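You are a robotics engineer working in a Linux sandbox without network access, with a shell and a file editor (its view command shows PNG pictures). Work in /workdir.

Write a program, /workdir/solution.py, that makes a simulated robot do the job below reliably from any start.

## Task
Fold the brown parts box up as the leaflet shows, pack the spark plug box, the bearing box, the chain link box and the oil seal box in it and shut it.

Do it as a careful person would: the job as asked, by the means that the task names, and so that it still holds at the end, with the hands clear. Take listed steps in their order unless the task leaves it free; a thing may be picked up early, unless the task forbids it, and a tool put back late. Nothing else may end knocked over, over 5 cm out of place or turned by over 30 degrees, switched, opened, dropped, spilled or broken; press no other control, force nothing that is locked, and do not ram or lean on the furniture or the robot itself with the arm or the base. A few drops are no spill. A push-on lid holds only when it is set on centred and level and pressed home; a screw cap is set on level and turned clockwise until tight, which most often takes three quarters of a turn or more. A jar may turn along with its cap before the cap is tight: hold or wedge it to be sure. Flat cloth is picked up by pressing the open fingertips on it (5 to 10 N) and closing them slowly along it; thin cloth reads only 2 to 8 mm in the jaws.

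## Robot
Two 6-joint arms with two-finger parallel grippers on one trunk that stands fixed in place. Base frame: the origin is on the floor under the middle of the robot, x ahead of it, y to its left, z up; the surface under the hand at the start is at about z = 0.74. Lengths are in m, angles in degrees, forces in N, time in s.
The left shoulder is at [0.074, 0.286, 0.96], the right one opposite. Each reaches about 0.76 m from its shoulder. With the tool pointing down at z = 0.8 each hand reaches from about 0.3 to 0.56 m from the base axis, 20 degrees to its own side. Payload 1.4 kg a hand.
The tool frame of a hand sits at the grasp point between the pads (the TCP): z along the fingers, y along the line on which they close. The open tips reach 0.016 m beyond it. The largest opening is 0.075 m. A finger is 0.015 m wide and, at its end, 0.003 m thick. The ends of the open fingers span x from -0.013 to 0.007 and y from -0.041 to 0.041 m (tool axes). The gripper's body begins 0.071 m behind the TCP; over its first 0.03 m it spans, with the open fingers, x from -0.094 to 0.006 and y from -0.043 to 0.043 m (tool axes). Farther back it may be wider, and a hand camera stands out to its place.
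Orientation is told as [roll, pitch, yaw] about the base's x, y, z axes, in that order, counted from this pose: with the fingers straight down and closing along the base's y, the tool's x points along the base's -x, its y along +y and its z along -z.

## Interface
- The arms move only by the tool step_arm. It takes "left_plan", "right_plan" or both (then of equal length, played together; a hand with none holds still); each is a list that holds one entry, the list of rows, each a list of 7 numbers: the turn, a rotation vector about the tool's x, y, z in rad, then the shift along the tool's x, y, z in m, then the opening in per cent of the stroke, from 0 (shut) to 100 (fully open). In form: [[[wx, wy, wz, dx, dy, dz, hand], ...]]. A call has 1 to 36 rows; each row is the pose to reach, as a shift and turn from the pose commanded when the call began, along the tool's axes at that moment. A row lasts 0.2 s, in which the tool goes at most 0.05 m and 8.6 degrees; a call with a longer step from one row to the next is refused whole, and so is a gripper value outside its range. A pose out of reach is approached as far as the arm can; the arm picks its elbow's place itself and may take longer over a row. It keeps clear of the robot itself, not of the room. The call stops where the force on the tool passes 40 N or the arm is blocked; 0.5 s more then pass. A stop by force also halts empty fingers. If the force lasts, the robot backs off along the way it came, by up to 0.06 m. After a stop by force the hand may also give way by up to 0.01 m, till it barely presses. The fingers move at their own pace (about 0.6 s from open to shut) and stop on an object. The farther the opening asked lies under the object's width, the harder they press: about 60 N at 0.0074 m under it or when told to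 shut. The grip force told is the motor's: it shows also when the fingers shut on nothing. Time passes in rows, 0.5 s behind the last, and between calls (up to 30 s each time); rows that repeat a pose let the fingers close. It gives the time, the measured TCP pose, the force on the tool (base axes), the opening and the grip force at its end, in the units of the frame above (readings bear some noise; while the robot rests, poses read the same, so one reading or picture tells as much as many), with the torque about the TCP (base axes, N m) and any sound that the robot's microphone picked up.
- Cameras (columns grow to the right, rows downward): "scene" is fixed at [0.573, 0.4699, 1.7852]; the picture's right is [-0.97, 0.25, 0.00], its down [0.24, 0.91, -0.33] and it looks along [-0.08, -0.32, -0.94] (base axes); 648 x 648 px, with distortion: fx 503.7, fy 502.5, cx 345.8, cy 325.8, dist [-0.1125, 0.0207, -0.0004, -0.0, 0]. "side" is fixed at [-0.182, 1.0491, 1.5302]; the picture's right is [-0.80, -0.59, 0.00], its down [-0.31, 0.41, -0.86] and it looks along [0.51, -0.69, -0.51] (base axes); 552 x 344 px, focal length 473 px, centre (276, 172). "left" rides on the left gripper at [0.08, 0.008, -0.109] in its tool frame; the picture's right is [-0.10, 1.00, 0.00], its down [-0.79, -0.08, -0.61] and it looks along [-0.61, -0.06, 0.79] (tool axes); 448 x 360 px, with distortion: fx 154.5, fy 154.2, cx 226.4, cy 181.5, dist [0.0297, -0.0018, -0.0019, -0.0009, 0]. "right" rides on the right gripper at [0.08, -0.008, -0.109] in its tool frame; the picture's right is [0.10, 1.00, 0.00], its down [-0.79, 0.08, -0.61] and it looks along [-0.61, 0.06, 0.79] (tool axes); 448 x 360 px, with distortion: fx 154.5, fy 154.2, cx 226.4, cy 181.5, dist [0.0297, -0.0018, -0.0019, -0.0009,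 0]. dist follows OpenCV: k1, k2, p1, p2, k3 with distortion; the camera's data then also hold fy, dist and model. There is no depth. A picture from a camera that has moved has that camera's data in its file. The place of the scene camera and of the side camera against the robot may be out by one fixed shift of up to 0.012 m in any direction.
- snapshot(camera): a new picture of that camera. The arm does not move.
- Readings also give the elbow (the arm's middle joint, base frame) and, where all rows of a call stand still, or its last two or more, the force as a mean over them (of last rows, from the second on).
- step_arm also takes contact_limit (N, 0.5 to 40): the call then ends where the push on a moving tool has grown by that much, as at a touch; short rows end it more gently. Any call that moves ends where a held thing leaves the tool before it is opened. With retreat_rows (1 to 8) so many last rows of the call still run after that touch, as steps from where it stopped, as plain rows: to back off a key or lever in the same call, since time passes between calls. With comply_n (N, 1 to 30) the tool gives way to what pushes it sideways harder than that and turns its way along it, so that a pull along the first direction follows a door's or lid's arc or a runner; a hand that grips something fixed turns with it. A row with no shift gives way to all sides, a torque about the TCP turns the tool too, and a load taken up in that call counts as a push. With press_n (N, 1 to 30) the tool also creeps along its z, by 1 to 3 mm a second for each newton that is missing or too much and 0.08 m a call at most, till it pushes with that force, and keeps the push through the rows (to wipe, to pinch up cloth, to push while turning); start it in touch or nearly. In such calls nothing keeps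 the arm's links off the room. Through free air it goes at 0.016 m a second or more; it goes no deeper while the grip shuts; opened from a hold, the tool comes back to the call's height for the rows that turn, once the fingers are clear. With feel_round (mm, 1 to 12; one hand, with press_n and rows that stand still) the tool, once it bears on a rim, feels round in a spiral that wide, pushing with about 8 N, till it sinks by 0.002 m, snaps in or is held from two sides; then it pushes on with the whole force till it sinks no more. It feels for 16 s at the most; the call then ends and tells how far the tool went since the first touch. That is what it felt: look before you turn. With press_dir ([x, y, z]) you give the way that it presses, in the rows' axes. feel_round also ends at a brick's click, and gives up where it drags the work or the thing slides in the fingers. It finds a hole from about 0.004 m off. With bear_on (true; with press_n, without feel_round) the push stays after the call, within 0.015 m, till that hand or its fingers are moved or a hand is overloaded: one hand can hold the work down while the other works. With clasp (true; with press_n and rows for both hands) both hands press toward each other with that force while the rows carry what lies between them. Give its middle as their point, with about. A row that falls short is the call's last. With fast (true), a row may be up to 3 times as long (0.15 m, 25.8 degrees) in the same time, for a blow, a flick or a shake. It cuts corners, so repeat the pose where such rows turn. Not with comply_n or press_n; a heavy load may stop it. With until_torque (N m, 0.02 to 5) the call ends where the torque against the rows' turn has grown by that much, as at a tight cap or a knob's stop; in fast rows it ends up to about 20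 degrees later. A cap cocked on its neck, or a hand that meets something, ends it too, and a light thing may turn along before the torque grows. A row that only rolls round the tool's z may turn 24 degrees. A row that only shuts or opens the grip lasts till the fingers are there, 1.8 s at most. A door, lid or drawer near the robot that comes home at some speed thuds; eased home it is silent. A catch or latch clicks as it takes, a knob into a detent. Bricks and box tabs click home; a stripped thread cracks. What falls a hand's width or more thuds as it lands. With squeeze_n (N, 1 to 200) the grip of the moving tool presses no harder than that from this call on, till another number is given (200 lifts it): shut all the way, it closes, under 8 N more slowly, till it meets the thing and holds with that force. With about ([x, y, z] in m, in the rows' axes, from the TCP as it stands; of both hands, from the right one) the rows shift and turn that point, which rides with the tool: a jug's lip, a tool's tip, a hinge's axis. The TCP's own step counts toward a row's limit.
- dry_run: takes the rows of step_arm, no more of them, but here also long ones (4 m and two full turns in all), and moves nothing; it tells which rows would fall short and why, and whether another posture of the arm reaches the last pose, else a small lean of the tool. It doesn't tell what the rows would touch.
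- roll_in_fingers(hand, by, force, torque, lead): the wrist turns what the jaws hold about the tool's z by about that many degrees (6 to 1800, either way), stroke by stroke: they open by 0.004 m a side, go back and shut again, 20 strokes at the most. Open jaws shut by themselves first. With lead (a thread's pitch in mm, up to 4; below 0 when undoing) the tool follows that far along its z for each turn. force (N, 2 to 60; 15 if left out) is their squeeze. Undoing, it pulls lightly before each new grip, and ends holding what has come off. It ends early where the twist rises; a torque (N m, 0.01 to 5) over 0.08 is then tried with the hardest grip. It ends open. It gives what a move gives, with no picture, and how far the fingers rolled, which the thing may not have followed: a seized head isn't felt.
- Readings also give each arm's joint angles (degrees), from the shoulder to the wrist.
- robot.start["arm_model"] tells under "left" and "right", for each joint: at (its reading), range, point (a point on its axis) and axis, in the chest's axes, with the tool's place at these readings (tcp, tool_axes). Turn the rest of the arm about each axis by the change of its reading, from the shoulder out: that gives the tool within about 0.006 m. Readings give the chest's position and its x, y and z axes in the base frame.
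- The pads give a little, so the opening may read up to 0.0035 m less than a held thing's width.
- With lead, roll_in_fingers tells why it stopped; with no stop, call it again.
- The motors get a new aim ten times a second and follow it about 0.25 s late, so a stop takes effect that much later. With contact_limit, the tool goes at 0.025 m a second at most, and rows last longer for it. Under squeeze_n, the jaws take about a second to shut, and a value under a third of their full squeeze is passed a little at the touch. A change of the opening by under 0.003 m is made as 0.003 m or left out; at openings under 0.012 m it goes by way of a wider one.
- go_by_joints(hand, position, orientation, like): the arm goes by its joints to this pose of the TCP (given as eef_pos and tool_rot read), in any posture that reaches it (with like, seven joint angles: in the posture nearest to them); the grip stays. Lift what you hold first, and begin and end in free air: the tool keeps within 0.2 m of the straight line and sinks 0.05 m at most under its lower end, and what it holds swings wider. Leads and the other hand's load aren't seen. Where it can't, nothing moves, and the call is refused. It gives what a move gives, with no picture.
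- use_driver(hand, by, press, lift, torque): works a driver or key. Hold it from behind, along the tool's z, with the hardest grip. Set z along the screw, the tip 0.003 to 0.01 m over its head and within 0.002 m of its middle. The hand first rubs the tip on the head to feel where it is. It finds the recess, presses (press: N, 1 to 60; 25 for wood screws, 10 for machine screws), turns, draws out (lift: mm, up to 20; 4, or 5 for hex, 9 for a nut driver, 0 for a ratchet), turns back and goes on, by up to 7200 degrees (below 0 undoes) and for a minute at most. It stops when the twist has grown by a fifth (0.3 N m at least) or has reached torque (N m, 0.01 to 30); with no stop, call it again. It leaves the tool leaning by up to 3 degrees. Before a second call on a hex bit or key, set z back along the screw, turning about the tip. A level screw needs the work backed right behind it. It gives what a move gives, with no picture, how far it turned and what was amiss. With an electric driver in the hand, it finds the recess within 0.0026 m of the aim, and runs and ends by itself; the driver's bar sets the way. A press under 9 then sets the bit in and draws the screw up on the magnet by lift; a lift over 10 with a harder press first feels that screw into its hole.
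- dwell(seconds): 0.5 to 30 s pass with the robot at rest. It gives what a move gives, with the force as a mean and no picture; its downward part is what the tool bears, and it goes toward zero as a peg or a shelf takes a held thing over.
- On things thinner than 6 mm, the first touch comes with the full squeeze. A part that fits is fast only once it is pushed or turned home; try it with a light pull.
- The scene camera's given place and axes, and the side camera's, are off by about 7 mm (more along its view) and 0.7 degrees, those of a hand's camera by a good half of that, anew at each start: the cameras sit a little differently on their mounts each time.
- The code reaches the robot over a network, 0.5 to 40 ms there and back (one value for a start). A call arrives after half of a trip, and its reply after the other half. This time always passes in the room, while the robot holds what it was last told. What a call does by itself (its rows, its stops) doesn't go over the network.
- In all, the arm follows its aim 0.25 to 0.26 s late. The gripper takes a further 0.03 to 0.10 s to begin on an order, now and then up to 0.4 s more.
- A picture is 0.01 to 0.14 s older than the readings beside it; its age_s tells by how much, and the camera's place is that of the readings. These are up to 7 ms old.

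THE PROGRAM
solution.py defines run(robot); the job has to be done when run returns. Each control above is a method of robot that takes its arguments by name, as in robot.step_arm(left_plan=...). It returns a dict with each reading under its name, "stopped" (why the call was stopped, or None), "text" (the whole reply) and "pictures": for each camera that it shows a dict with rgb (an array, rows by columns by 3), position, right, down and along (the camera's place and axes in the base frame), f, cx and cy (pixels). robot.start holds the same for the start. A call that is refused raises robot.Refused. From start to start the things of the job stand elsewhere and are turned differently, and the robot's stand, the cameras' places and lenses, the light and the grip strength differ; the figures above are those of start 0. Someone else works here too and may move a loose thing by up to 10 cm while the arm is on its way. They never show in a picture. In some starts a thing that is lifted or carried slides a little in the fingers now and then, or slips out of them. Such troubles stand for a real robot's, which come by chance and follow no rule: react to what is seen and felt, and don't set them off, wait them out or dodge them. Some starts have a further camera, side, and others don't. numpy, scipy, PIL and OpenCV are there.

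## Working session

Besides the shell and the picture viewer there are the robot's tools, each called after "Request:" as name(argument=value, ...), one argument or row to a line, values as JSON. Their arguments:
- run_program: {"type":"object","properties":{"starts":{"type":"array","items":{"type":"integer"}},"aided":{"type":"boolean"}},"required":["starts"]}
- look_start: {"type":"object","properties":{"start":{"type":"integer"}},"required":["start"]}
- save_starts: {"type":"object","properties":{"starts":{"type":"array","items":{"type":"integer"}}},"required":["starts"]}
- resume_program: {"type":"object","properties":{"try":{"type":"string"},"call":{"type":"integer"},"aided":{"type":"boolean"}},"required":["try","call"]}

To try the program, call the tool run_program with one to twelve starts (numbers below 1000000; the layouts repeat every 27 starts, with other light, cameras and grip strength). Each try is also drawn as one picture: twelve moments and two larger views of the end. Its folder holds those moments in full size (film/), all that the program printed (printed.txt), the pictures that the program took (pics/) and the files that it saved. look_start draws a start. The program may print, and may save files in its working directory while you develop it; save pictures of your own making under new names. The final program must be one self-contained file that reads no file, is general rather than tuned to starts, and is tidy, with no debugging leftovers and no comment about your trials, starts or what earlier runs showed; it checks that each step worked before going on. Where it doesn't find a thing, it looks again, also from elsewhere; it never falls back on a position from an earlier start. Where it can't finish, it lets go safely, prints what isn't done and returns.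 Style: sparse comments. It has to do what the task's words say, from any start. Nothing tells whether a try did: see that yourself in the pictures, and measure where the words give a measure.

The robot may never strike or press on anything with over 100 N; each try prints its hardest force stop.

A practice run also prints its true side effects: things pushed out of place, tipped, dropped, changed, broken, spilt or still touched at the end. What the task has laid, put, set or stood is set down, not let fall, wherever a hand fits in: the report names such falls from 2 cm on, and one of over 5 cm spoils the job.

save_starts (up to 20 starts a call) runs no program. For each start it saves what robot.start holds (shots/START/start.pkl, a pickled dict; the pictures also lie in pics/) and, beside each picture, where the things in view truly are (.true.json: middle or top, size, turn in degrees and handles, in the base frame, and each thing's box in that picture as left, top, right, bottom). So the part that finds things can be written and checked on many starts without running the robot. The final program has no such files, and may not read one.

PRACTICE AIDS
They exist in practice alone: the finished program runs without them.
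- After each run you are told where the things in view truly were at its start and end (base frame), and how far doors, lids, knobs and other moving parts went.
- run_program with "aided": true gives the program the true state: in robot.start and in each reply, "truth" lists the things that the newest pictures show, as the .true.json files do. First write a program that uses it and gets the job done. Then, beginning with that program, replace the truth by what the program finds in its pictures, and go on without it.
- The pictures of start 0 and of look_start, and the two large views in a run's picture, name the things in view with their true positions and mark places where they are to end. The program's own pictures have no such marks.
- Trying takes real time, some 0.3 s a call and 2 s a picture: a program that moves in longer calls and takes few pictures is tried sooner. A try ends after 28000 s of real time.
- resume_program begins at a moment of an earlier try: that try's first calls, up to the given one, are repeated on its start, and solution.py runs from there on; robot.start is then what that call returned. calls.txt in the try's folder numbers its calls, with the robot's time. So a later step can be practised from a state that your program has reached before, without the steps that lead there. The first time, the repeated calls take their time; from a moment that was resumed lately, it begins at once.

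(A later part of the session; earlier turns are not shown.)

```bash
cd /workdir; cat src/f_bench.py src/g_place.py
```

```text
from e_table import *  # build: drop

BOTH = (LEFT, RIGHT)
AHEAD = rot(Z, -90)
SWING = {"side": (0, 120), "front ear": (-50, 130), "back ear": (-50, 130), "front": (0, 96),
         "inner": (-4, 95), "back": (0, 96), "lid": (-10, 96), "wing": (-6, 130), "flap": (-6, 110)}
VIEWS = [(30, 20, 120, 10, 10, 0), (0, 20, 110, 30, 10, 80), (20, 40, 100, 40, 25, 0), (40, 70, 80, 5, 30, 0),
         (10, 110, 80, 25, 20, 30), (0, -10, 80, 8, 0, 70), (30, 0, 80, 30, 10, -25)]


def hand(side, out=0, back=0, turn=0):
    """Fingers down, the hand leaning out to its own side and back toward the robot, its camera turned outward."""
    return facing((-side * np.tan(np.radians(out)), np.tan(np.radians(back)), -1), rot(Z, side * turn) @ -Y)


def outside(*distances):
    d = np.stack(np.broadcast_arrays(*distances), -1)
    return norm(d.clip(0)) + d.max(-1).clip(None, 0)


def block_gap(T, size, points):
    x, y, z = np.moveaxis(apply(inv(T), points), -1, 0)
    return outside(np.abs(x) - size[0] / 2, np.abs(y) - size[1] / 2, np.where(z > size[2], z - size[2], -99))


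def apart(A, B):
    """How far the box's walls lie apart in two of its poses."""
    return norm(A[:2, 3] - B[:2, 3]) + 2 * abs(wrap(yaw_of(A) - yaw_of(B)))


def merits(pictures, B, angles):
    return vec(*[(agreement([picture], B, angles) - 0.35).sum() for picture in pictures])


def scan(pictures, B, angles, name):
    """The angle of a hinge that the pictures bear out best."""
    def best(trials):
        return max(trials, key=lambda a: merits(pictures, B, {**angles, name: a}).sum() - min(1.5, abs(a - angles[name]) / 12))

    coarse = best([angles[name], *range(*SWING[name if name in SWING else name[0]], 5)])
    return best(coarse + np.arange(-3, 4, 1.5))


def fit_box(pictures, B, angles, unsure, loose):
    """The box's pose and angles from a rough pose; the unsure hinges are searched all through their swing."""
    for picture in pictures:
        picture.correct(np.zeros(6))
    B, _ = align(pictures[:1], B, angles, (2, 5), reaches=(5, 3, 2))
    for picture in pictures[1:]:
        align([picture], B, angles, reaches=(6, 3))
        near, change = merits([picture], B, angles), picture.change
        picture.correct(np.zeros(6))
        align([picture], B, angles, reaches=(20, 12, 6, 3))
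        if merits([picture], B, angles) < near:
            picture.correct(change)
    B, angles = align(pictures, B, angles, (1, 2), dict.fromkeys(loose, 2), (4, 2))
    for name in unsure * min(2, len(unsure)):
        angles[name] = scan(pictures, B, angles, name)
    B, angles = align(pictures, B, angles, (1, 2), dict.fromkeys(unsure, 1.5), (3, 2))
    return merits(pictures, B, angles).clip(0).sum(), B, angles


class Bench(Rig):
    """What is known of the table: the box's pose B and its hinges' angles, and the things round it."""

    def __init__(self, robot):
        super().__init__(robot)
        self.angles, self.fixed, self.packed = {name: 0.0 for name in HINGES if name != "top"}, set(), set()
        data = robot.start["pictures"]["scene"]
        self.scene, self.casts = camera_pose(data), {}
        picture = self.picture(data=data)
        self.find_blank(picture)
        self.survey(picture)

    def find_blank(self, picture):
        self.B, _ = find_card(picture, flat_pose(450, 150, 0), self.angles, (200, 280), 180)

    def way(self, point, R, tip=TIP, opening=None, push=(0, 0, 0), speed=150):
        """A way given in the box frame."""
        turn = self.B[:3, :3]
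        return Way(apply(self.B, point), turn @ R, tip, opening, turn @ vec(*push), speed)

    def go(self, side, *ways, **options):
        self.move({side: ways}, **options)

    def here(self, side, tip=TIP):
        return apply(inv(self.B), self.arms[side].tip(tip))

    def park(self, *sides, farther=0):
        for s in sides:
            way = Way((240 - farther / 3, -s * (350 + farther), 950), AHEAD @ hand(s, 0, 0, 20))
            if norm(self.arms[s].tip() - way.point) > 25:
                self.travel(s, way)

    def picture(self, side=None, data=None):
        """A picture from one hand's camera or else the scene camera, with the robot masked."""
        own = self.arms.get(side)
        camera = own.name if own else "scene"
        data = data or self.call("snapshot", camera=camera)["pictures"][camera]
        picture = Picture(data, own.now @ own.mount, (1.5, 3), own.tip()) if own else Picture(data, self.scene, (0.02, 0.5))
        picture.cast = self.casts.get(side, 0)
        for arm in self.arms.values():
            if arm is not own:
                picture.hide_spheres(arm.bulk(arm.q, arm.width))
        if own:
            for part in (finger_points(own.width, (-1,)), finger_points(own.width, (1,)), corners((-94, -60, -105), (6, 60, -68))):
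                picture.hide_hull(apply(own.now, part))
        return picture

    def look(self, *sides, expect=None):
        return self.locate([self.picture(side) for side in (None, *sides)], expect or {})

    def locate(self, pictures, *guesses):
        """Finds the box anew; a guess holds likely angles of the hinges that have moved."""
        fits = []
        for guess in guesses:
            angles, unsure = {**self.angles, **guess}, list(guess)
            loose = [name for name, angle in angles.items() if angle and name not in self.fixed]
            fits.append(fit_box(pictures, self.B, angles, unsure, loose))
            found, _ = find_card(pictures[0], self.B, fits[-1][2], 120, 40)
            if apart(found, fits[-1][1]) > 7:
                fits.append(fit_box(pictures, found, angles, unsure, loose))
        merit, B, angles = max(fits, key=lambda fit: fit[0])
        if merit < 15:
            raise Failed("the box isn't seen")
        self.B, self.angles = B, angles
        return pictures

    def survey(self, picture):
        """Finds the things round the box in a scene picture."""
        self.edge, self.rag = find_table_edge(picture), find_rag(picture)
        self.leaflet, _ = find_leaflet(picture)
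        seen = picture.robot.copy()
        for name, T in fold(self.angles).items():
            picture.hide_hull(apply(self.B @ T, [(x, y, 0) for x, y in PANELS[name][3]]))
        self.board, _ = find_board(picture)
        picture.robot = seen
        found = {name: find_item(picture, name, self.floor) for name in ITEMS if name not in self.packed}
        self.items = {name: item for name, item in found.items() if item}

    def floor(self, x, y):
        point = vec(x, y, TABLE)
        if block_gap(self.board, (*BOARD, BOARD_THICK), point) < 0:
            return TABLE + BOARD_THICK
        return TABLE + THICK * (beyond(PANELS["bottom"][3], apply(inv(self.B), point)) < 0)

    def clearance(self, points):
        x, y, z = np.moveaxis(apply(inv(self.leaflet), points), -1, 0)
        gaps = [outside(z * sin(LEAFLET_LEAN) - x * cos(LEAFLET_LEAN), np.abs(y) - LEAFLET[1] / 2, z - LEAFLET[0]),
                norm(points - self.rag[:3]) - self.rag[3], block_gap(self.board, (*BOARD, BOARD_THICK), points)]
        return np.min(gaps + [block_gap(T, size, points) for T, size in self.items.values()], 0)

    def room(self, spheres):
        card = [slab_gap(spheres, self.B @ T, PANELS[name][3], 0, THICK) for name, T in fold(self.angles).items()]
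        return min(super().room(spheres), (self.clearance(spheres[:, :3]) - spheres[:, 3]).min(), *card)

    def sight(self, side):
        """The hand camera's picture of the blank with its true pose fitted, if the blank shows well in it."""
        picture = self.picture(side)
        picture.shift_by(self.B @ inv(find_card(picture, self.B, self.angles, 60, 12)[0]))
        picture.slack = (8, 40)
        align([picture], self.B, self.angles, reaches=(14, 9, 5, 3, 2))
        clear = agreement([picture], self.B, self.angles)
        return picture if len(clear) > 80 and clear.mean() > 0.42 else None

    def fit_arms(self, sights, seen):
        """Fits the joints' offsets and the blank's place to sights (side, joint angles, camera pose in the box frame)."""
        def misses(u):
            self.B, rows = flat_pose(*u[:3]), [(u[:3] - (*seen[:2, 3], yaw_of(seen))) / (20, 20, 2)]
            for s, own in zip(BOTH, u[3:].reshape(2, 9)):
                self.arms[s].offset, self.arms[s].shift = own[:6], own[6:]
                rows.append(own / np.repeat((3, 12), (6, 3)))
            for s, q, camera in sights:
                arm = self.arms[s]
                E = inv(pose(None, arm.shift) @ arm.fk(q + arm.offset) @ arm.mount) @ self.B @ camera
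                E = arm.mount @ E @ inv(arm.mount)
                rows += [1.2 * rotvec(E[:3, :3]), 0.7 * (apply(E, TIP) - TIP)]
            return np.concatenate(rows)

        u = np.r_[self.B[:2, 3], yaw_of(seen) + wrap(yaw_of(self.B) - yaw_of(seen)),
                  *[np.r_[self.arms[s].offset, self.arms[s].shift] for s in BOTH]]
        misses(least_squares(misses, u, loss="soft_l1", f_scale=1.5, max_nfev=12).x)

    def fit_scene(self, picture, B):
        """Fits the scene camera's pose to the flat blank, which truly lies at B."""
        picture.believed, picture.slack = camera_pose(picture.data), (0.7, 15)
        picture.shift_by(B @ inv(self.B))
        align([picture], B, self.angles, reaches=(8, 5, 3, 2, 2))
        self.scene, self.B = picture.T, B
        self.casts[None] = picture.cast = colour_cast(picture, B)
        self.survey(picture)

    def calibrate(self, views):
        """Measures how the hands and the scene camera truly lie, by looking at the flat blank."""
        self.park(*BOTH)
        self.look()
        seen, sights = self.B, []
        before = [(arm, arm.offset, arm.shift) for arm in self.arms.values()]
        for s in BOTH:
            arm, shots = self.arms[s], []
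            for x, y, z, *posture in views:
                middle = np.minimum(self.B[:3, 3], (470, 170 - s * 60, TABLE))
                way = Way(middle + AHEAD @ (s * x, y, z), AHEAD @ hand(s, *posture), opening=STROKE)
                q, miss, _ = arm.solve(way.point, way.R)
                if miss > 3 or self.room(arm.bulk(q, STROKE)) < 20:
                    continue
                self.travel(s, way)
                picture = self.sight(s)
                if picture:
                    shots.append((picture.data, arm.width))
                    self.casts[s] = colour_cast(picture, self.B)
                    sights.append((s, arm.q, inv(self.B) @ picture.T))
                    if len(shots) in (1, 3, 6):
                        arm.mount = fit_mount(arm.told_mount, shots)
                    self.fit_arms(sights, seen)
            self.park(s)
        fitted, self.B = self.B, seen
        picture, = self.look()
        if apart(self.B, seen) > 4 or min(sum(sight[0] == s for sight in sights) for s in BOTH) < len(views) / 2:
            for arm, offset, shift in before:
                arm.offset, arm.shift = offset, shift
            raise Failed("the blank wasn't seen well, or has moved")
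        self.fit_scene(picture, fitted)
from f_bench import *  # build: drop

# The left hand leads, because the board with the small boxes is in the right one's way.
LEAD, HELP = LEFT, RIGHT
TCP = vec(0, 0, 0)
TOOL = np.vstack([FINGER, HAND, (-43, 0, -205, 50)])


def probes(sides, *postures):
    """Postures (x toward the hand's own side, y, z, its lean, how much the lean matters) of these hands in the box frame."""
    return [(s, (s * x, y, z), hand(s, *lean), weight) for s in sides for x, y, z, lean, weight in postures]


WORK = {
    "side": [*probes(BOTH, (160, 0, 3, (8,), 3), (158, 0, 10, (28, 6), 1)),
             *probes([HELP], (60, 0, 3, (32, 10), 1)), *probes([LEAD], (10, 0, 3, (22, 10), 1))],
    "front ear": probes(BOTH, (110, -120, 20, (32, 15, -10), 0.5), (35, 45, 3, (18, 10), 1)),
    "front": [*probes([LEAD], (55, -195, 20, (16, 16, 90), 1), (55, -40, 20, (16, 3, 90), 3), (55, -68, 10, (16, -14, 90), 1),
                      (96, 0, 15, (0, -3), 1)),
              *probes([HELP], (39, 22, 3, (23, 3, 30), 3), (122, 0, 35, (28, 6), 1))],
    "back ear": probes(BOTH, (110, 125, 20, (32,), 0.5), (55, 80, 33, (8,), 1), (35, -30, 3, (18, 10), 1)),
    "back": [*probes([LEAD], (96, 0, 15, (0, 40), 1), (96, 35, 65, (0, -10), 1), (148, 205, 4, (48, 12), 0.3), (156, 200, 55, (48, 12), 0.3)),
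             *probes([HELP], (35, -35, 3, (22, 15, 45), 1))],
    "pack": probes([RIGHT], (-55, 22, 10, (20, 0, 90), 3), (-35, -32, 10, (20, 0, 90), 3)),
    "hoist": probes([LEAD], (103, 280, 10, (52, 15), 0.5)),
    "flap": [*probes([LEAD], (58, 294, 4, (55, 22), 0.5), (110, 294, 20, (55, 22), 0.5)), *probes([HELP], (0, 175, 3, (28, 22), 0.5))],
    "wing": probes(BOTH, (160, 205, 20, (42, 20), 0.5), (124, 205, 4, (42, 20), 0.5), (0, 175, 3, (28, 22), 0.5)),
    "shut": [*probes([LEAD], (120, 208, 7, (55, 15), 0.5), (25, 38, 78, (38,), 1)),
             *probes([HELP], (97, -45, 52, (55, 10), 1), (0, -100, 80, (35, 20, 90), 1))],
}


class Mover(Bench):
    """Finds a place where the hands can do a piece of work on the box, and slides the box there."""

    def card_spheres(self, margin):
        points = carry(frames_of(np.eye(4), self.angles), RIM_PANEL, RIM)[::4]
        return np.c_[points, np.full(len(points), margin)]

    def crowding(self, places, spheres, hands=False):
        """For each place (x, y, yaw), how badly these spheres of the box frame would lack room."""
        x, y, yaw = np.array(places, float).T[..., None]
        a, b, z, r = spheres.T
        points = np.dstack(np.broadcast_arrays(x + a * cos(yaw) - b * sin(yaw), y + a * sin(yaw) + b * cos(yaw), z + TABLE))
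        body = np.maximum(points[..., 0] - 175, points[..., 2] - 890) if hands else np.inf
        return (r - np.minimum(self.clearance(points), body)).max(1).clip(0)

    def strain(self, place, work, starts):
        """How far the arms would fall short of a work's postures, or lack room in them, with the box at this place."""
        B, total = flat_pose(*place), 0
        for i, (side, point, R, weight) in enumerate(WORK[work]):
            arm = self.arms[side]
            starts[work, i], miss, lean = arm.solve(apply(B, point), B[:3, :3] @ R, TIP, starts.get((work, i)))
            spheres = arm.bulk(starts[work, i])[2 * len(FINGER):]
            lack = (spheres[:, 3] + 18 - self.clearance(spheres[:, :3])).max().clip(0)
            total += miss ** 2 + weight * (lean / 3) ** 2 + lack ** 2 / 8
        return total

    def better_place(self, works, slack):
        """The best place for the first work, with some regard to the later ones, unless the present one is nearly as good."""
        shares, card, starts = {**dict.fromkeys(works, 0.15), works[0]: 1}, self.card_spheres(14), {}
        tools = {work: np.vstack([np.c_[(TOOL[:, :3] - TIP) @ R.T + point, TOOL[:, 3] + 6] for _, point, R, _ in WORK[work]]) for work in works}

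        def costs(places, allowed=0):
            x, y, yaw = places.T
            lacks = [(1, self.crowding(places, card)), (1, self.edge + 62 - x)]
            lacks += [(share, self.crowding(places, tools[work], True)) for work, share in shares.items()]
            oddness = (wrap(yaw + 90) / 10) ** 2 + (y / 100) ** 2 + ((x - 390) / 80) ** 2
            return oddness + sum(share * (lack - allowed).clip(0) ** 2 / 4 for share, lack in lacks)

        def cost(place, limit=np.inf, allowed=0):
            total = costs(place[None], allowed)[0]
            for work, share in shares.items():
                total += share * self.strain(place, work, starts) if total < limit else 0
            return total

        needed, least = cost(vec(*self.B[:2, 3], yaw_of(self.B)), allowed=7) - slack, np.inf
        if needed <= 0:
            return None
        starts.clear()
        for yaw, x in itertools.product((-90, -80, -100, -70, -110), range(280, 520, 20)):
            places = np.array([(x, y, yaw) for y in range(-40, 300, 8)], float)
            place = places[costs(places).argmin()]
            if (total := cost(place, least)) < least:
                least, best = total, place
        for size in (16, 16, 16, 8, 8, 4):
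            for step in itertools.product((0, -size, size), (0, -size, size), (0, -size / 4, size / 4)):
                if (total := cost(best + step, least)) < least - 0.3:
                    least, best = total, best + step
        return best if least < needed else None

    def track_to(self, place):
        """Places through which the box slides to the given one, clear of what lies round it."""
        start = vec(*self.B[:2, 3], place[2] - wrap(place[2] - yaw_of(self.B)))
        line = np.linspace(start, place, int(max(norm((place - start) * (1, 1, 3.5)) / 25, 1)) + 1)
        grid = np.array(list(itertools.product(np.arange(-120, 121, 10.0), repeat=2)))
        card, hops = self.card_spheres(45), norm(grid[:, None] - grid) ** 2
        cost, came = np.where(norm(grid) == 0, 0, np.inf), []
        for x, y, yaw in line[1:]:
            places = np.c_[grid + (x, y), np.full(len(grid), yaw)]
            came.append((cost + hops).argmin(1))
            lack = self.crowding(places, card)
            cost = (cost + hops).min(1) + lack ** 2 + 30 * (lack - 31).clip(0) ** 2 + 5 * (self.edge + 50 - places[:, 0]).clip(0) ** 2
        k = norm(grid).argmin()
        for point, source in zip(line[:0:-1], came[::-1]):
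            point[:2] += grid[k]
            k = source[k]
        return line

    def drag(self, track):
        """Slides the flat blank along the first part of a track, under a fingertip of each hand."""
        track = track[np.abs(track[:, 2] - track[0, 2]) <= 50]
        across = rot(Z, -track[:, 2].mean()) @ Y
        R, spots = {s: AHEAD @ hand(s, 15, 10) for s in BOTH}, {}
        for s in BOTH:
            spots[s] = THICK * Z + min((-s * r * across for r in (120, 110, 85)),
                                       key=lambda p: max(-8, min(beyond(panel[3], p) for panel in PANELS.values())))

        def at(s, place, up=0, **options):
            return Way(apply(flat_pose(*place), spots[s]) + up * Z, R[s], **options)

        for s in BOTH:
            self.travel(s, at(s, track[0], 60, opening=0))
        self.stay(*BOTH)
        self.move({s: [at(s, track[0], 10), at(s, track[0], speed=40), at(s, track[0], push=-10 * Z)] for s in BOTH})
        pull = dict.fromkeys(BOTH, 8)
        for s in BOTH:
            spots[s][2] = self.here(s)[2]
        for a, b in zip(track, track[1:]):
            ahead = {s: unit(at(s, b).point - at(s, a).point) for s in BOTH}
            self.move({s: [at(s, b, push=pull[s] * ahead[s] - 8 * Z, speed=100)] for s in BOTH})
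            pull = {s: np.clip(pull[s] + 0.7 * self.arms[s].lacking(at(s, b), ahead[s]), 2, 16) for s in BOTH}
        self.move({s: [at(s, b, push=pull[s] * ahead[s] - 8 * Z), at(s, b, push=-8 * Z), at(s, b), at(s, b, 70)] for s in BOTH})
        self.B = flat_pose(*track[-1])
        self.look(*BOTH)

    def stay(self, *sides):
        """Looks once more before the hands come down."""
        before = self.B
        self.look(*sides)
        if apart(before, self.B) > 20:
            raise Failed("the box has moved")

    def take_wall(self, R):
        """Grips a side wall from above, and gives the point that is held."""
        grip = vec(LEAD * 96.5, 0, 39 if self.packed else 31.5)
        self.park(HELP)
        self.travel(LEAD, self.way(grip + 65 * Z, R, TCP, 32))
        self.stay(LEAD)
        wall = turn_about(*hinge(("side", LEAD)), self.angles["side", LEAD] - 90)
        self.go(LEAD, *[self.way(apply(wall, grip + up * Z), wall[:3, :3] @ R, TCP, speed=100) for up in (40, 0)])
        self.go(LEAD, *[self.way(grip, R, TCP, 0)] * 5, squeeze_n=30)
        if not 0.8 < self.arms[LEAD].width < 7:
            raise Failed("the side wall isn't in the fingers")
        return grip

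    def leave_wall(self, grip, R):
        self.go(LEAD, *[self.way(grip + up * Z, R, TCP, 30) for up in (0, 0, 70)], squeeze_n=200)

    def shift(self, track):
        R, ways = hand(LEAD, 0, 8), []
        grip = self.take_wall(R)
        for place in track[1:]:
            self.B = flat_pose(*place)
            ways.append(self.way(grip, R, TCP, speed=100))
        self.go(LEAD, *ways)
        self.leave_wall(grip, R)
        self.look(LEAD)

    def place(self, *works, slack=10):
        for strokes in range(9):
            goal = self.better_place(works, slack + 2 * strokes)
            if goal is None:
                return
            if self.angles["side", LEAD] > 60:
                self.shift(self.track_to(goal))
            else:
                self.drag(self.track_to(goal))
        raise Failed("the box won't go to its place")
```

```bash
cd /workdir; cat src/h_fold.py
```

```text
from g_place import *  # build: drop

between = np.interp


def touch(angles, name, x, y, R, tip=TIP, opening=0):
    """Where the tip is when the fingers touch a panel's outer face at (x, y), and the way they push."""
    T = fold(angles)[name]
    point = apply(T, (x, y, 0))
    fingers = apply(inv(T), (finger_points(opening) - tip) @ R.T + point)
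    return point - T[:3, 2] * fingers[beyond(PANELS[name][3], fingers) < 0.5, 2].max(initial=0), T[:3, 2]


class Folder(Mover):
    """Puts the walls up. Each crease is bent well past its angle, because the card springs back."""

    def pushing(self, angles, name, x, y, R, force, gap=0, speed=70):
        point, normal = touch({**self.angles, **angles}, name, x, y, R)
        point -= gap * normal
        return self.way((*point[:2], max(point[2], 3)), R, opening=0, push=force * normal, speed=speed)

    def hold(self, side, spot, lean, force, inward=0):
        """One hand holds the box down while the other, already near its work, looks at it."""
        point, R = vec(side * spot[0], spot[1], THICK), hand(side, *lean)
        self.travel(side, self.way(point - 70 * R[:, 2], R, opening=0))
        self.stay(-side)
        self.go(side, self.way(point + 10 * Z, R), self.way(point, R, speed=40), self.way(point, R, push=-0.6 * force * Z))
        down = np.clip(1.6 * force - self.arms[side].force[2], 0.6 * force, 1.3 * force)
        self.go(side, *[self.way(point, R, push=(-side * k * inward, 0, -down)) for k in (0, 1)])
        self.look(-side)

    def steer(self, side, *legs):
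        """Moves along legs of ways, each shifted to make up for how far the tip had strayed."""
        shift = np.zeros(3)
        for ways in legs:
            self.go(side, *[Way(way.point + shift, way.R, way.tip, way.opening, way.push, way.speed) for way in ways])
            shift += 0.7 * (ways[-1].point - self.arms[side].tip(ways[-1].tip))
            shift *= min(1, 14 / norm(shift))

    def back_off(self, side, by=85):
        T = self.arms[side].jacobian(self.arms[side].goal)[0]
        self.go(side, *[Way(apply(T, TIP) - d * T[:3, 2], T[:3, :3]) for d in (0, by)])

    def start_side(self, s):
        """Pries a flat side up by pushing hard on its edge, so that friction lifts it."""
        R, u, root = hand(s, 8), s * X, vec(s * 96.5, 0, 0)
        tip = TIP + (0, 15 * np.sign(R[:, 1] @ u), 0)

        def at(reach, up, push=(0, 0, 0), speed=150):
            return self.way(root + reach * u + up * Z, R, tip, 30, push, speed)

        self.go(s, at(61, 20), at(60, 6, speed=50), at(60, 0, -7 * Z, 25), at(51.5, 0, -7 * u - 4 * Z, 20), at(51.5, 0, -3 * u - 12 * Z))
        z = self.here(s, tip)[2]
        ways = [at(51.5, z, -26 * u - 14 * Z)]
        for a in range(0, 41, 5):
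            push = -26 * min(1, 1.3 - a / 70) * (u * cos(a / 2) + Z * sin(a / 2)) + min(2.5, a / 5) * (Z * cos(a) - u * sin(a))
            ways.append(at(51.5 * cos(a), z + 51.5 * sin(a), push, 20))
        self.go(s, *ways)
        x, _, z = self.here(s, tip) - root
        self.go(s, at(s * x, z), at(s * x + 4, z + 2), at(62, 0.7 * z))

    def fold_side(self, name):
        s, R = name[1], hand(name[1], 28, 6)
        self.place("side", "front ear", "front")
        self.travel(s, self.way((s * 170, 0, 70), hand(s, 8), opening=30))
        self.hold(-s, *(((60, 0), (32, 10)) if self.angles["side", -s] < 30 else ((10, 0), (22, 10))), 32, 8)
        for _ in range(3):
            if self.angles[name] < 9:
                self.start_side(s)
                self.look(s, expect={name: 15})
        if self.angles[name] < 9:
            raise Failed("the side won't come off the table")
        first = max(20, int(self.angles[name]))
        self.go(s, self.way((s * 160, 0, 22), R, opening=0), self.way((s * 156, 0, 8), R),
                *[self.pushing({name: a}, name, s * 138, 0, R, 4, speed=50) for a in (*range(first, 178, 10), 178)])
        self.wait(1.5)
        self.go(s, *[self.pushing({name: a}, name, s * 140, 0, R, 0) for a in (120, 100, 80, 65)], self.way((s * 140, 0, 80), R))
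        self.back_off(-s)
        self.look(s, expect={name: 86, ("front ear", s): -35, ("back ear", s): -35})

    def fold_ear(self, name):
        s, front = name[1], name[0] == "front ear"

        def at(a, force=1.2, speed=70):
            marks = (0, 45, 90, 150)
            R = hand(s, between(a, marks, (32, 20, 8, 3)))
            if front:
                R = hand(s, between(a, marks, (32, 25, 12, 5)), between(a, (0, 45, 110, 150), (15, 28, 28, 15)),
                         between(a, (0, 60, 120), (-10, -30, 0)))
            y = between(a, (30, 90), (120, 113))
            return self.pushing({name: a}, name, s * between(a, (30, 90), (113, 128)), -y if front else y, R, force, speed=speed)

        self.place(*(("front ear", "front") if front else ("back ear", "back", "pack")))
        first = min(self.angles[name], 75) - 15
        self.travel(s, at(first, 0).backed(70))
        self.hold(-s, (35, 45 if front else -30), (18, 10), 16)
        self.steer(s, [at(first, 0, 120), *map(at, np.arange(first + 15, 110, 15))], *[[at(a)] for a in (115, 130, 145, 160, 160)])
        self.wait(3)
        self.note("ear", ("left" if s < 0 else "right",))  # build: drop
        ways = [at(a, 0, 100) for a in range(145, 60, -15)]
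        self.go(s, *ways, ways[-1].moved(60 * Z))
        self.back_off(-s)
        self.look(s, expect={name: 88})

    def tip_over(self, name):
        """Tips the box on the hinge of a flat wall, so that the table gives the crease its first bend."""
        sense, angle, R = (-1, 60, hand(LEAD, 0, -3)) if name == "front" else (1, 50, hand(LEAD, 0, 40))
        grip = self.take_wall(R)

        def at(a, down):
            T = turn_about(-sense * X, sense * 71.6 * Y, a)
            return self.way(apply(T, grip), T[:3, :3] @ R, TCP, push=-down * Z)

        self.go(LEAD, *[at(a, 3) for a in np.linspace(0, angle, 8)[1:]])
        self.wait(2)
        self.go(LEAD, *[at(a, 1) for a in np.linspace(angle, 0, 8)[1:]])
        self.leave_wall(grip, R)
        self.look(LEAD, expect={name: 16})
        if self.angles[name] < 8:
            raise Failed(f"the {name} wall stays flat")

    def square_sides(self):
        """Pushes both sides upright, so that the ears lie level under the front wall's top."""
        def at(s, a, force=0):
            return self.pushing({("side", s): a}, ("side", s), s * 138, 0, hand(s, 28, 6), force)

        for s in BOTH:
            self.travel(s, at(s, 62).moved(55 * Z))
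        self.stay(*BOTH)
        self.move({s: [at(s, 62), at(s, 85, 1), *[at(s, 96, 3)] * 4, at(s, 66), at(s, 66).moved(55 * Z)] for s in BOTH})
        self.angles.update({("side", s): 88.0 for s in BOTH})

    def roll_front(self):
        """Stands the front wall up, rolls it over the ears and pinches its tabs home."""
        s, x, R = LEAD, LEAD * 55, hand(LEAD, 16, 3, 90)

        def fingertip(opening, which=1):
            return TIP + (0, which * np.sign(R[1, 1]) * (opening / 2 + 0.7), 0)

        def edge(a, force=3, off=0, up=0):
            R, down = hand(s, 16, between(a, (40, 90), (16, 3)), 90), between(a, (15, 90), (12, 18))
            point = on_card({**self.angles, "front": a}, "inner", x, -184) + down * R[:, 2] + (0, -off - 1.5 - 0.12 * down, up)
            return self.way(point, R, opening=0, push=force * vec(0, 1, cos(a)), speed=70)

        def over(a, force):
            top, opening = between(a, (0, 40, 90), (0, 26, 72)), min(60, 10 + a)
            point, normal = touch({"front": 88, "top": top, "inner": a - top}, "inner", x, -167.4, R, fingertip(opening), opening)
            return self.way(point, R, fingertip(opening), opening, force * normal, 60)

        def astride(a, force=3, off=0, back=42, opening=STROKE):
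            point = on_card({"front": a}, "front", x, -113, off)
            return self.way(point, hand(s, 16, back, 90), fingertip(opening, -1), opening, force * vec(0, sin(a), cos(a)), 70)

        def down(a):
            along, normal = vec(0, sin(a), cos(a)), vec(0, cos(a), -sin(a))
            point = (x, -65, 53) + 44 * along - 1.5 * normal
            opening = np.clip(point[1] + 79, 12, 60)
            return self.way(point, R, fingertip(opening), opening, 4 * normal + 3 * along, 50)

        self.place("front")
        if self.angles["front"] < 8:
            self.tip_over("front")
        self.square_sides()
        bent, first = self.angles["inner"] > 25, self.angles["front"]
        self.travel(s, astride(first, 0, 10).backed(60) if bent else edge(first, 0, 12, 55))
        self.hold(HELP, (39, 22), (23, 3, 30), 28)
        if bent:
            self.go(s, astride(first, 0, 10).backed(35), astride(first, 0, 10), *map(astride, np.linspace(first, 90, 5)),
                    astride(90, back=25, opening=58), astride(90, back=8, opening=48))
        else:
            self.go(s, edge(first, 0, 12, 30), edge(first, 0, 12), *map(edge, np.linspace(first, 90, 9)))
            self.angles["front"] = 52.0
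            self.go(s, *[over(a, 3) for a in (30, 45, 60, 60)])
            self.go(s, *[over(a, 4) for a in (75, 88, 88)], down(90))
        self.angles["inner"] = 52.0
        for leg in ((105,), (120, 135), (150, 160), (170, 180)):
            self.go(s, *map(down, leg))
            self.spoil("roll", leg)  # build: drop
        for rock in (0, -8, -13, -17, 0, 8, -8, -15, -20):
            self.go(s, *[self.way((x, -68.5, 10), rot(X, rock) @ R, opening=0)] * 4)
            if self.clicks > 1:
                break
        log("   rock", rock)  # build: drop
        self.go(s, *[self.way((x, -68.5, 10), R, opening=opening) for opening in (0, 0, 0, 30, 30)], self.way((x, -68, 95), R))
        self.back_off(HELP)
        if self.clicks < 2:
            raise Failed("the front wall's tabs haven't clicked home")

    def seat_front(self):
        s, R, top = LEAD, hand(LEAD, 8, -6), vec(LEAD * 20, -66.5, 55)
        self.fixed = {"front", "inner", *itertools.product(("side", "front ear"), BOTH)}
        self.angles.update(dict.fromkeys(self.fixed, 90.0))
        self.park(HELP)
        self.travel(s, self.way(top + 45 * Z, R, opening=0))
        self.stay(s)
        self.go(s, self.way(top + 6 * Z, R), self.way(top, R, speed=40), *[self.way(top, R, push=-16 * Z)] * 2)
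        self.back_off(s, 50)
        self.note("seated", ("left",))  # build: drop
        self.seated = True

    def raise_back(self):
        s, R = LEAD, hand(LEAD, 48, 12)

        def at(a, force, lid=0, gap=0):
            return self.pushing({"back": a, "lid": lid}, ("wing", s), s * 116, 200, R, force, gap, 100)

        self.place("back", "pack")
        if self.angles["back"] < 8:
            self.tip_over("back")
        outward = s * self.B[:3, 0]
        self.travel(s, at(self.angles["back"], 0, gap=6).moved(40 * outward + 50 * Z))
        self.hold(HELP, (35, -35), (22, 15, 45), 18)
        first = self.angles["back"]
        under = at(first, 0, gap=6)
        self.go(s, under.moved(32 * outward), under, *[at(a, 2.5) for a in np.linspace(first, 90, 9)], at(90, 2.5, 8))
        self.look(s, expect={"back": 88, "lid": 6})
        raised = self.angles["back"] > 70
        ways = [at(a, 0) for a in (80, 65, 50, 35)]
        self.go(s, *ways, ways[-1].moved(45 * outward))
        self.back_off(HELP)
        self.look(s, expect={"back": 35, "lid": 0})
        self.raised = raised
```

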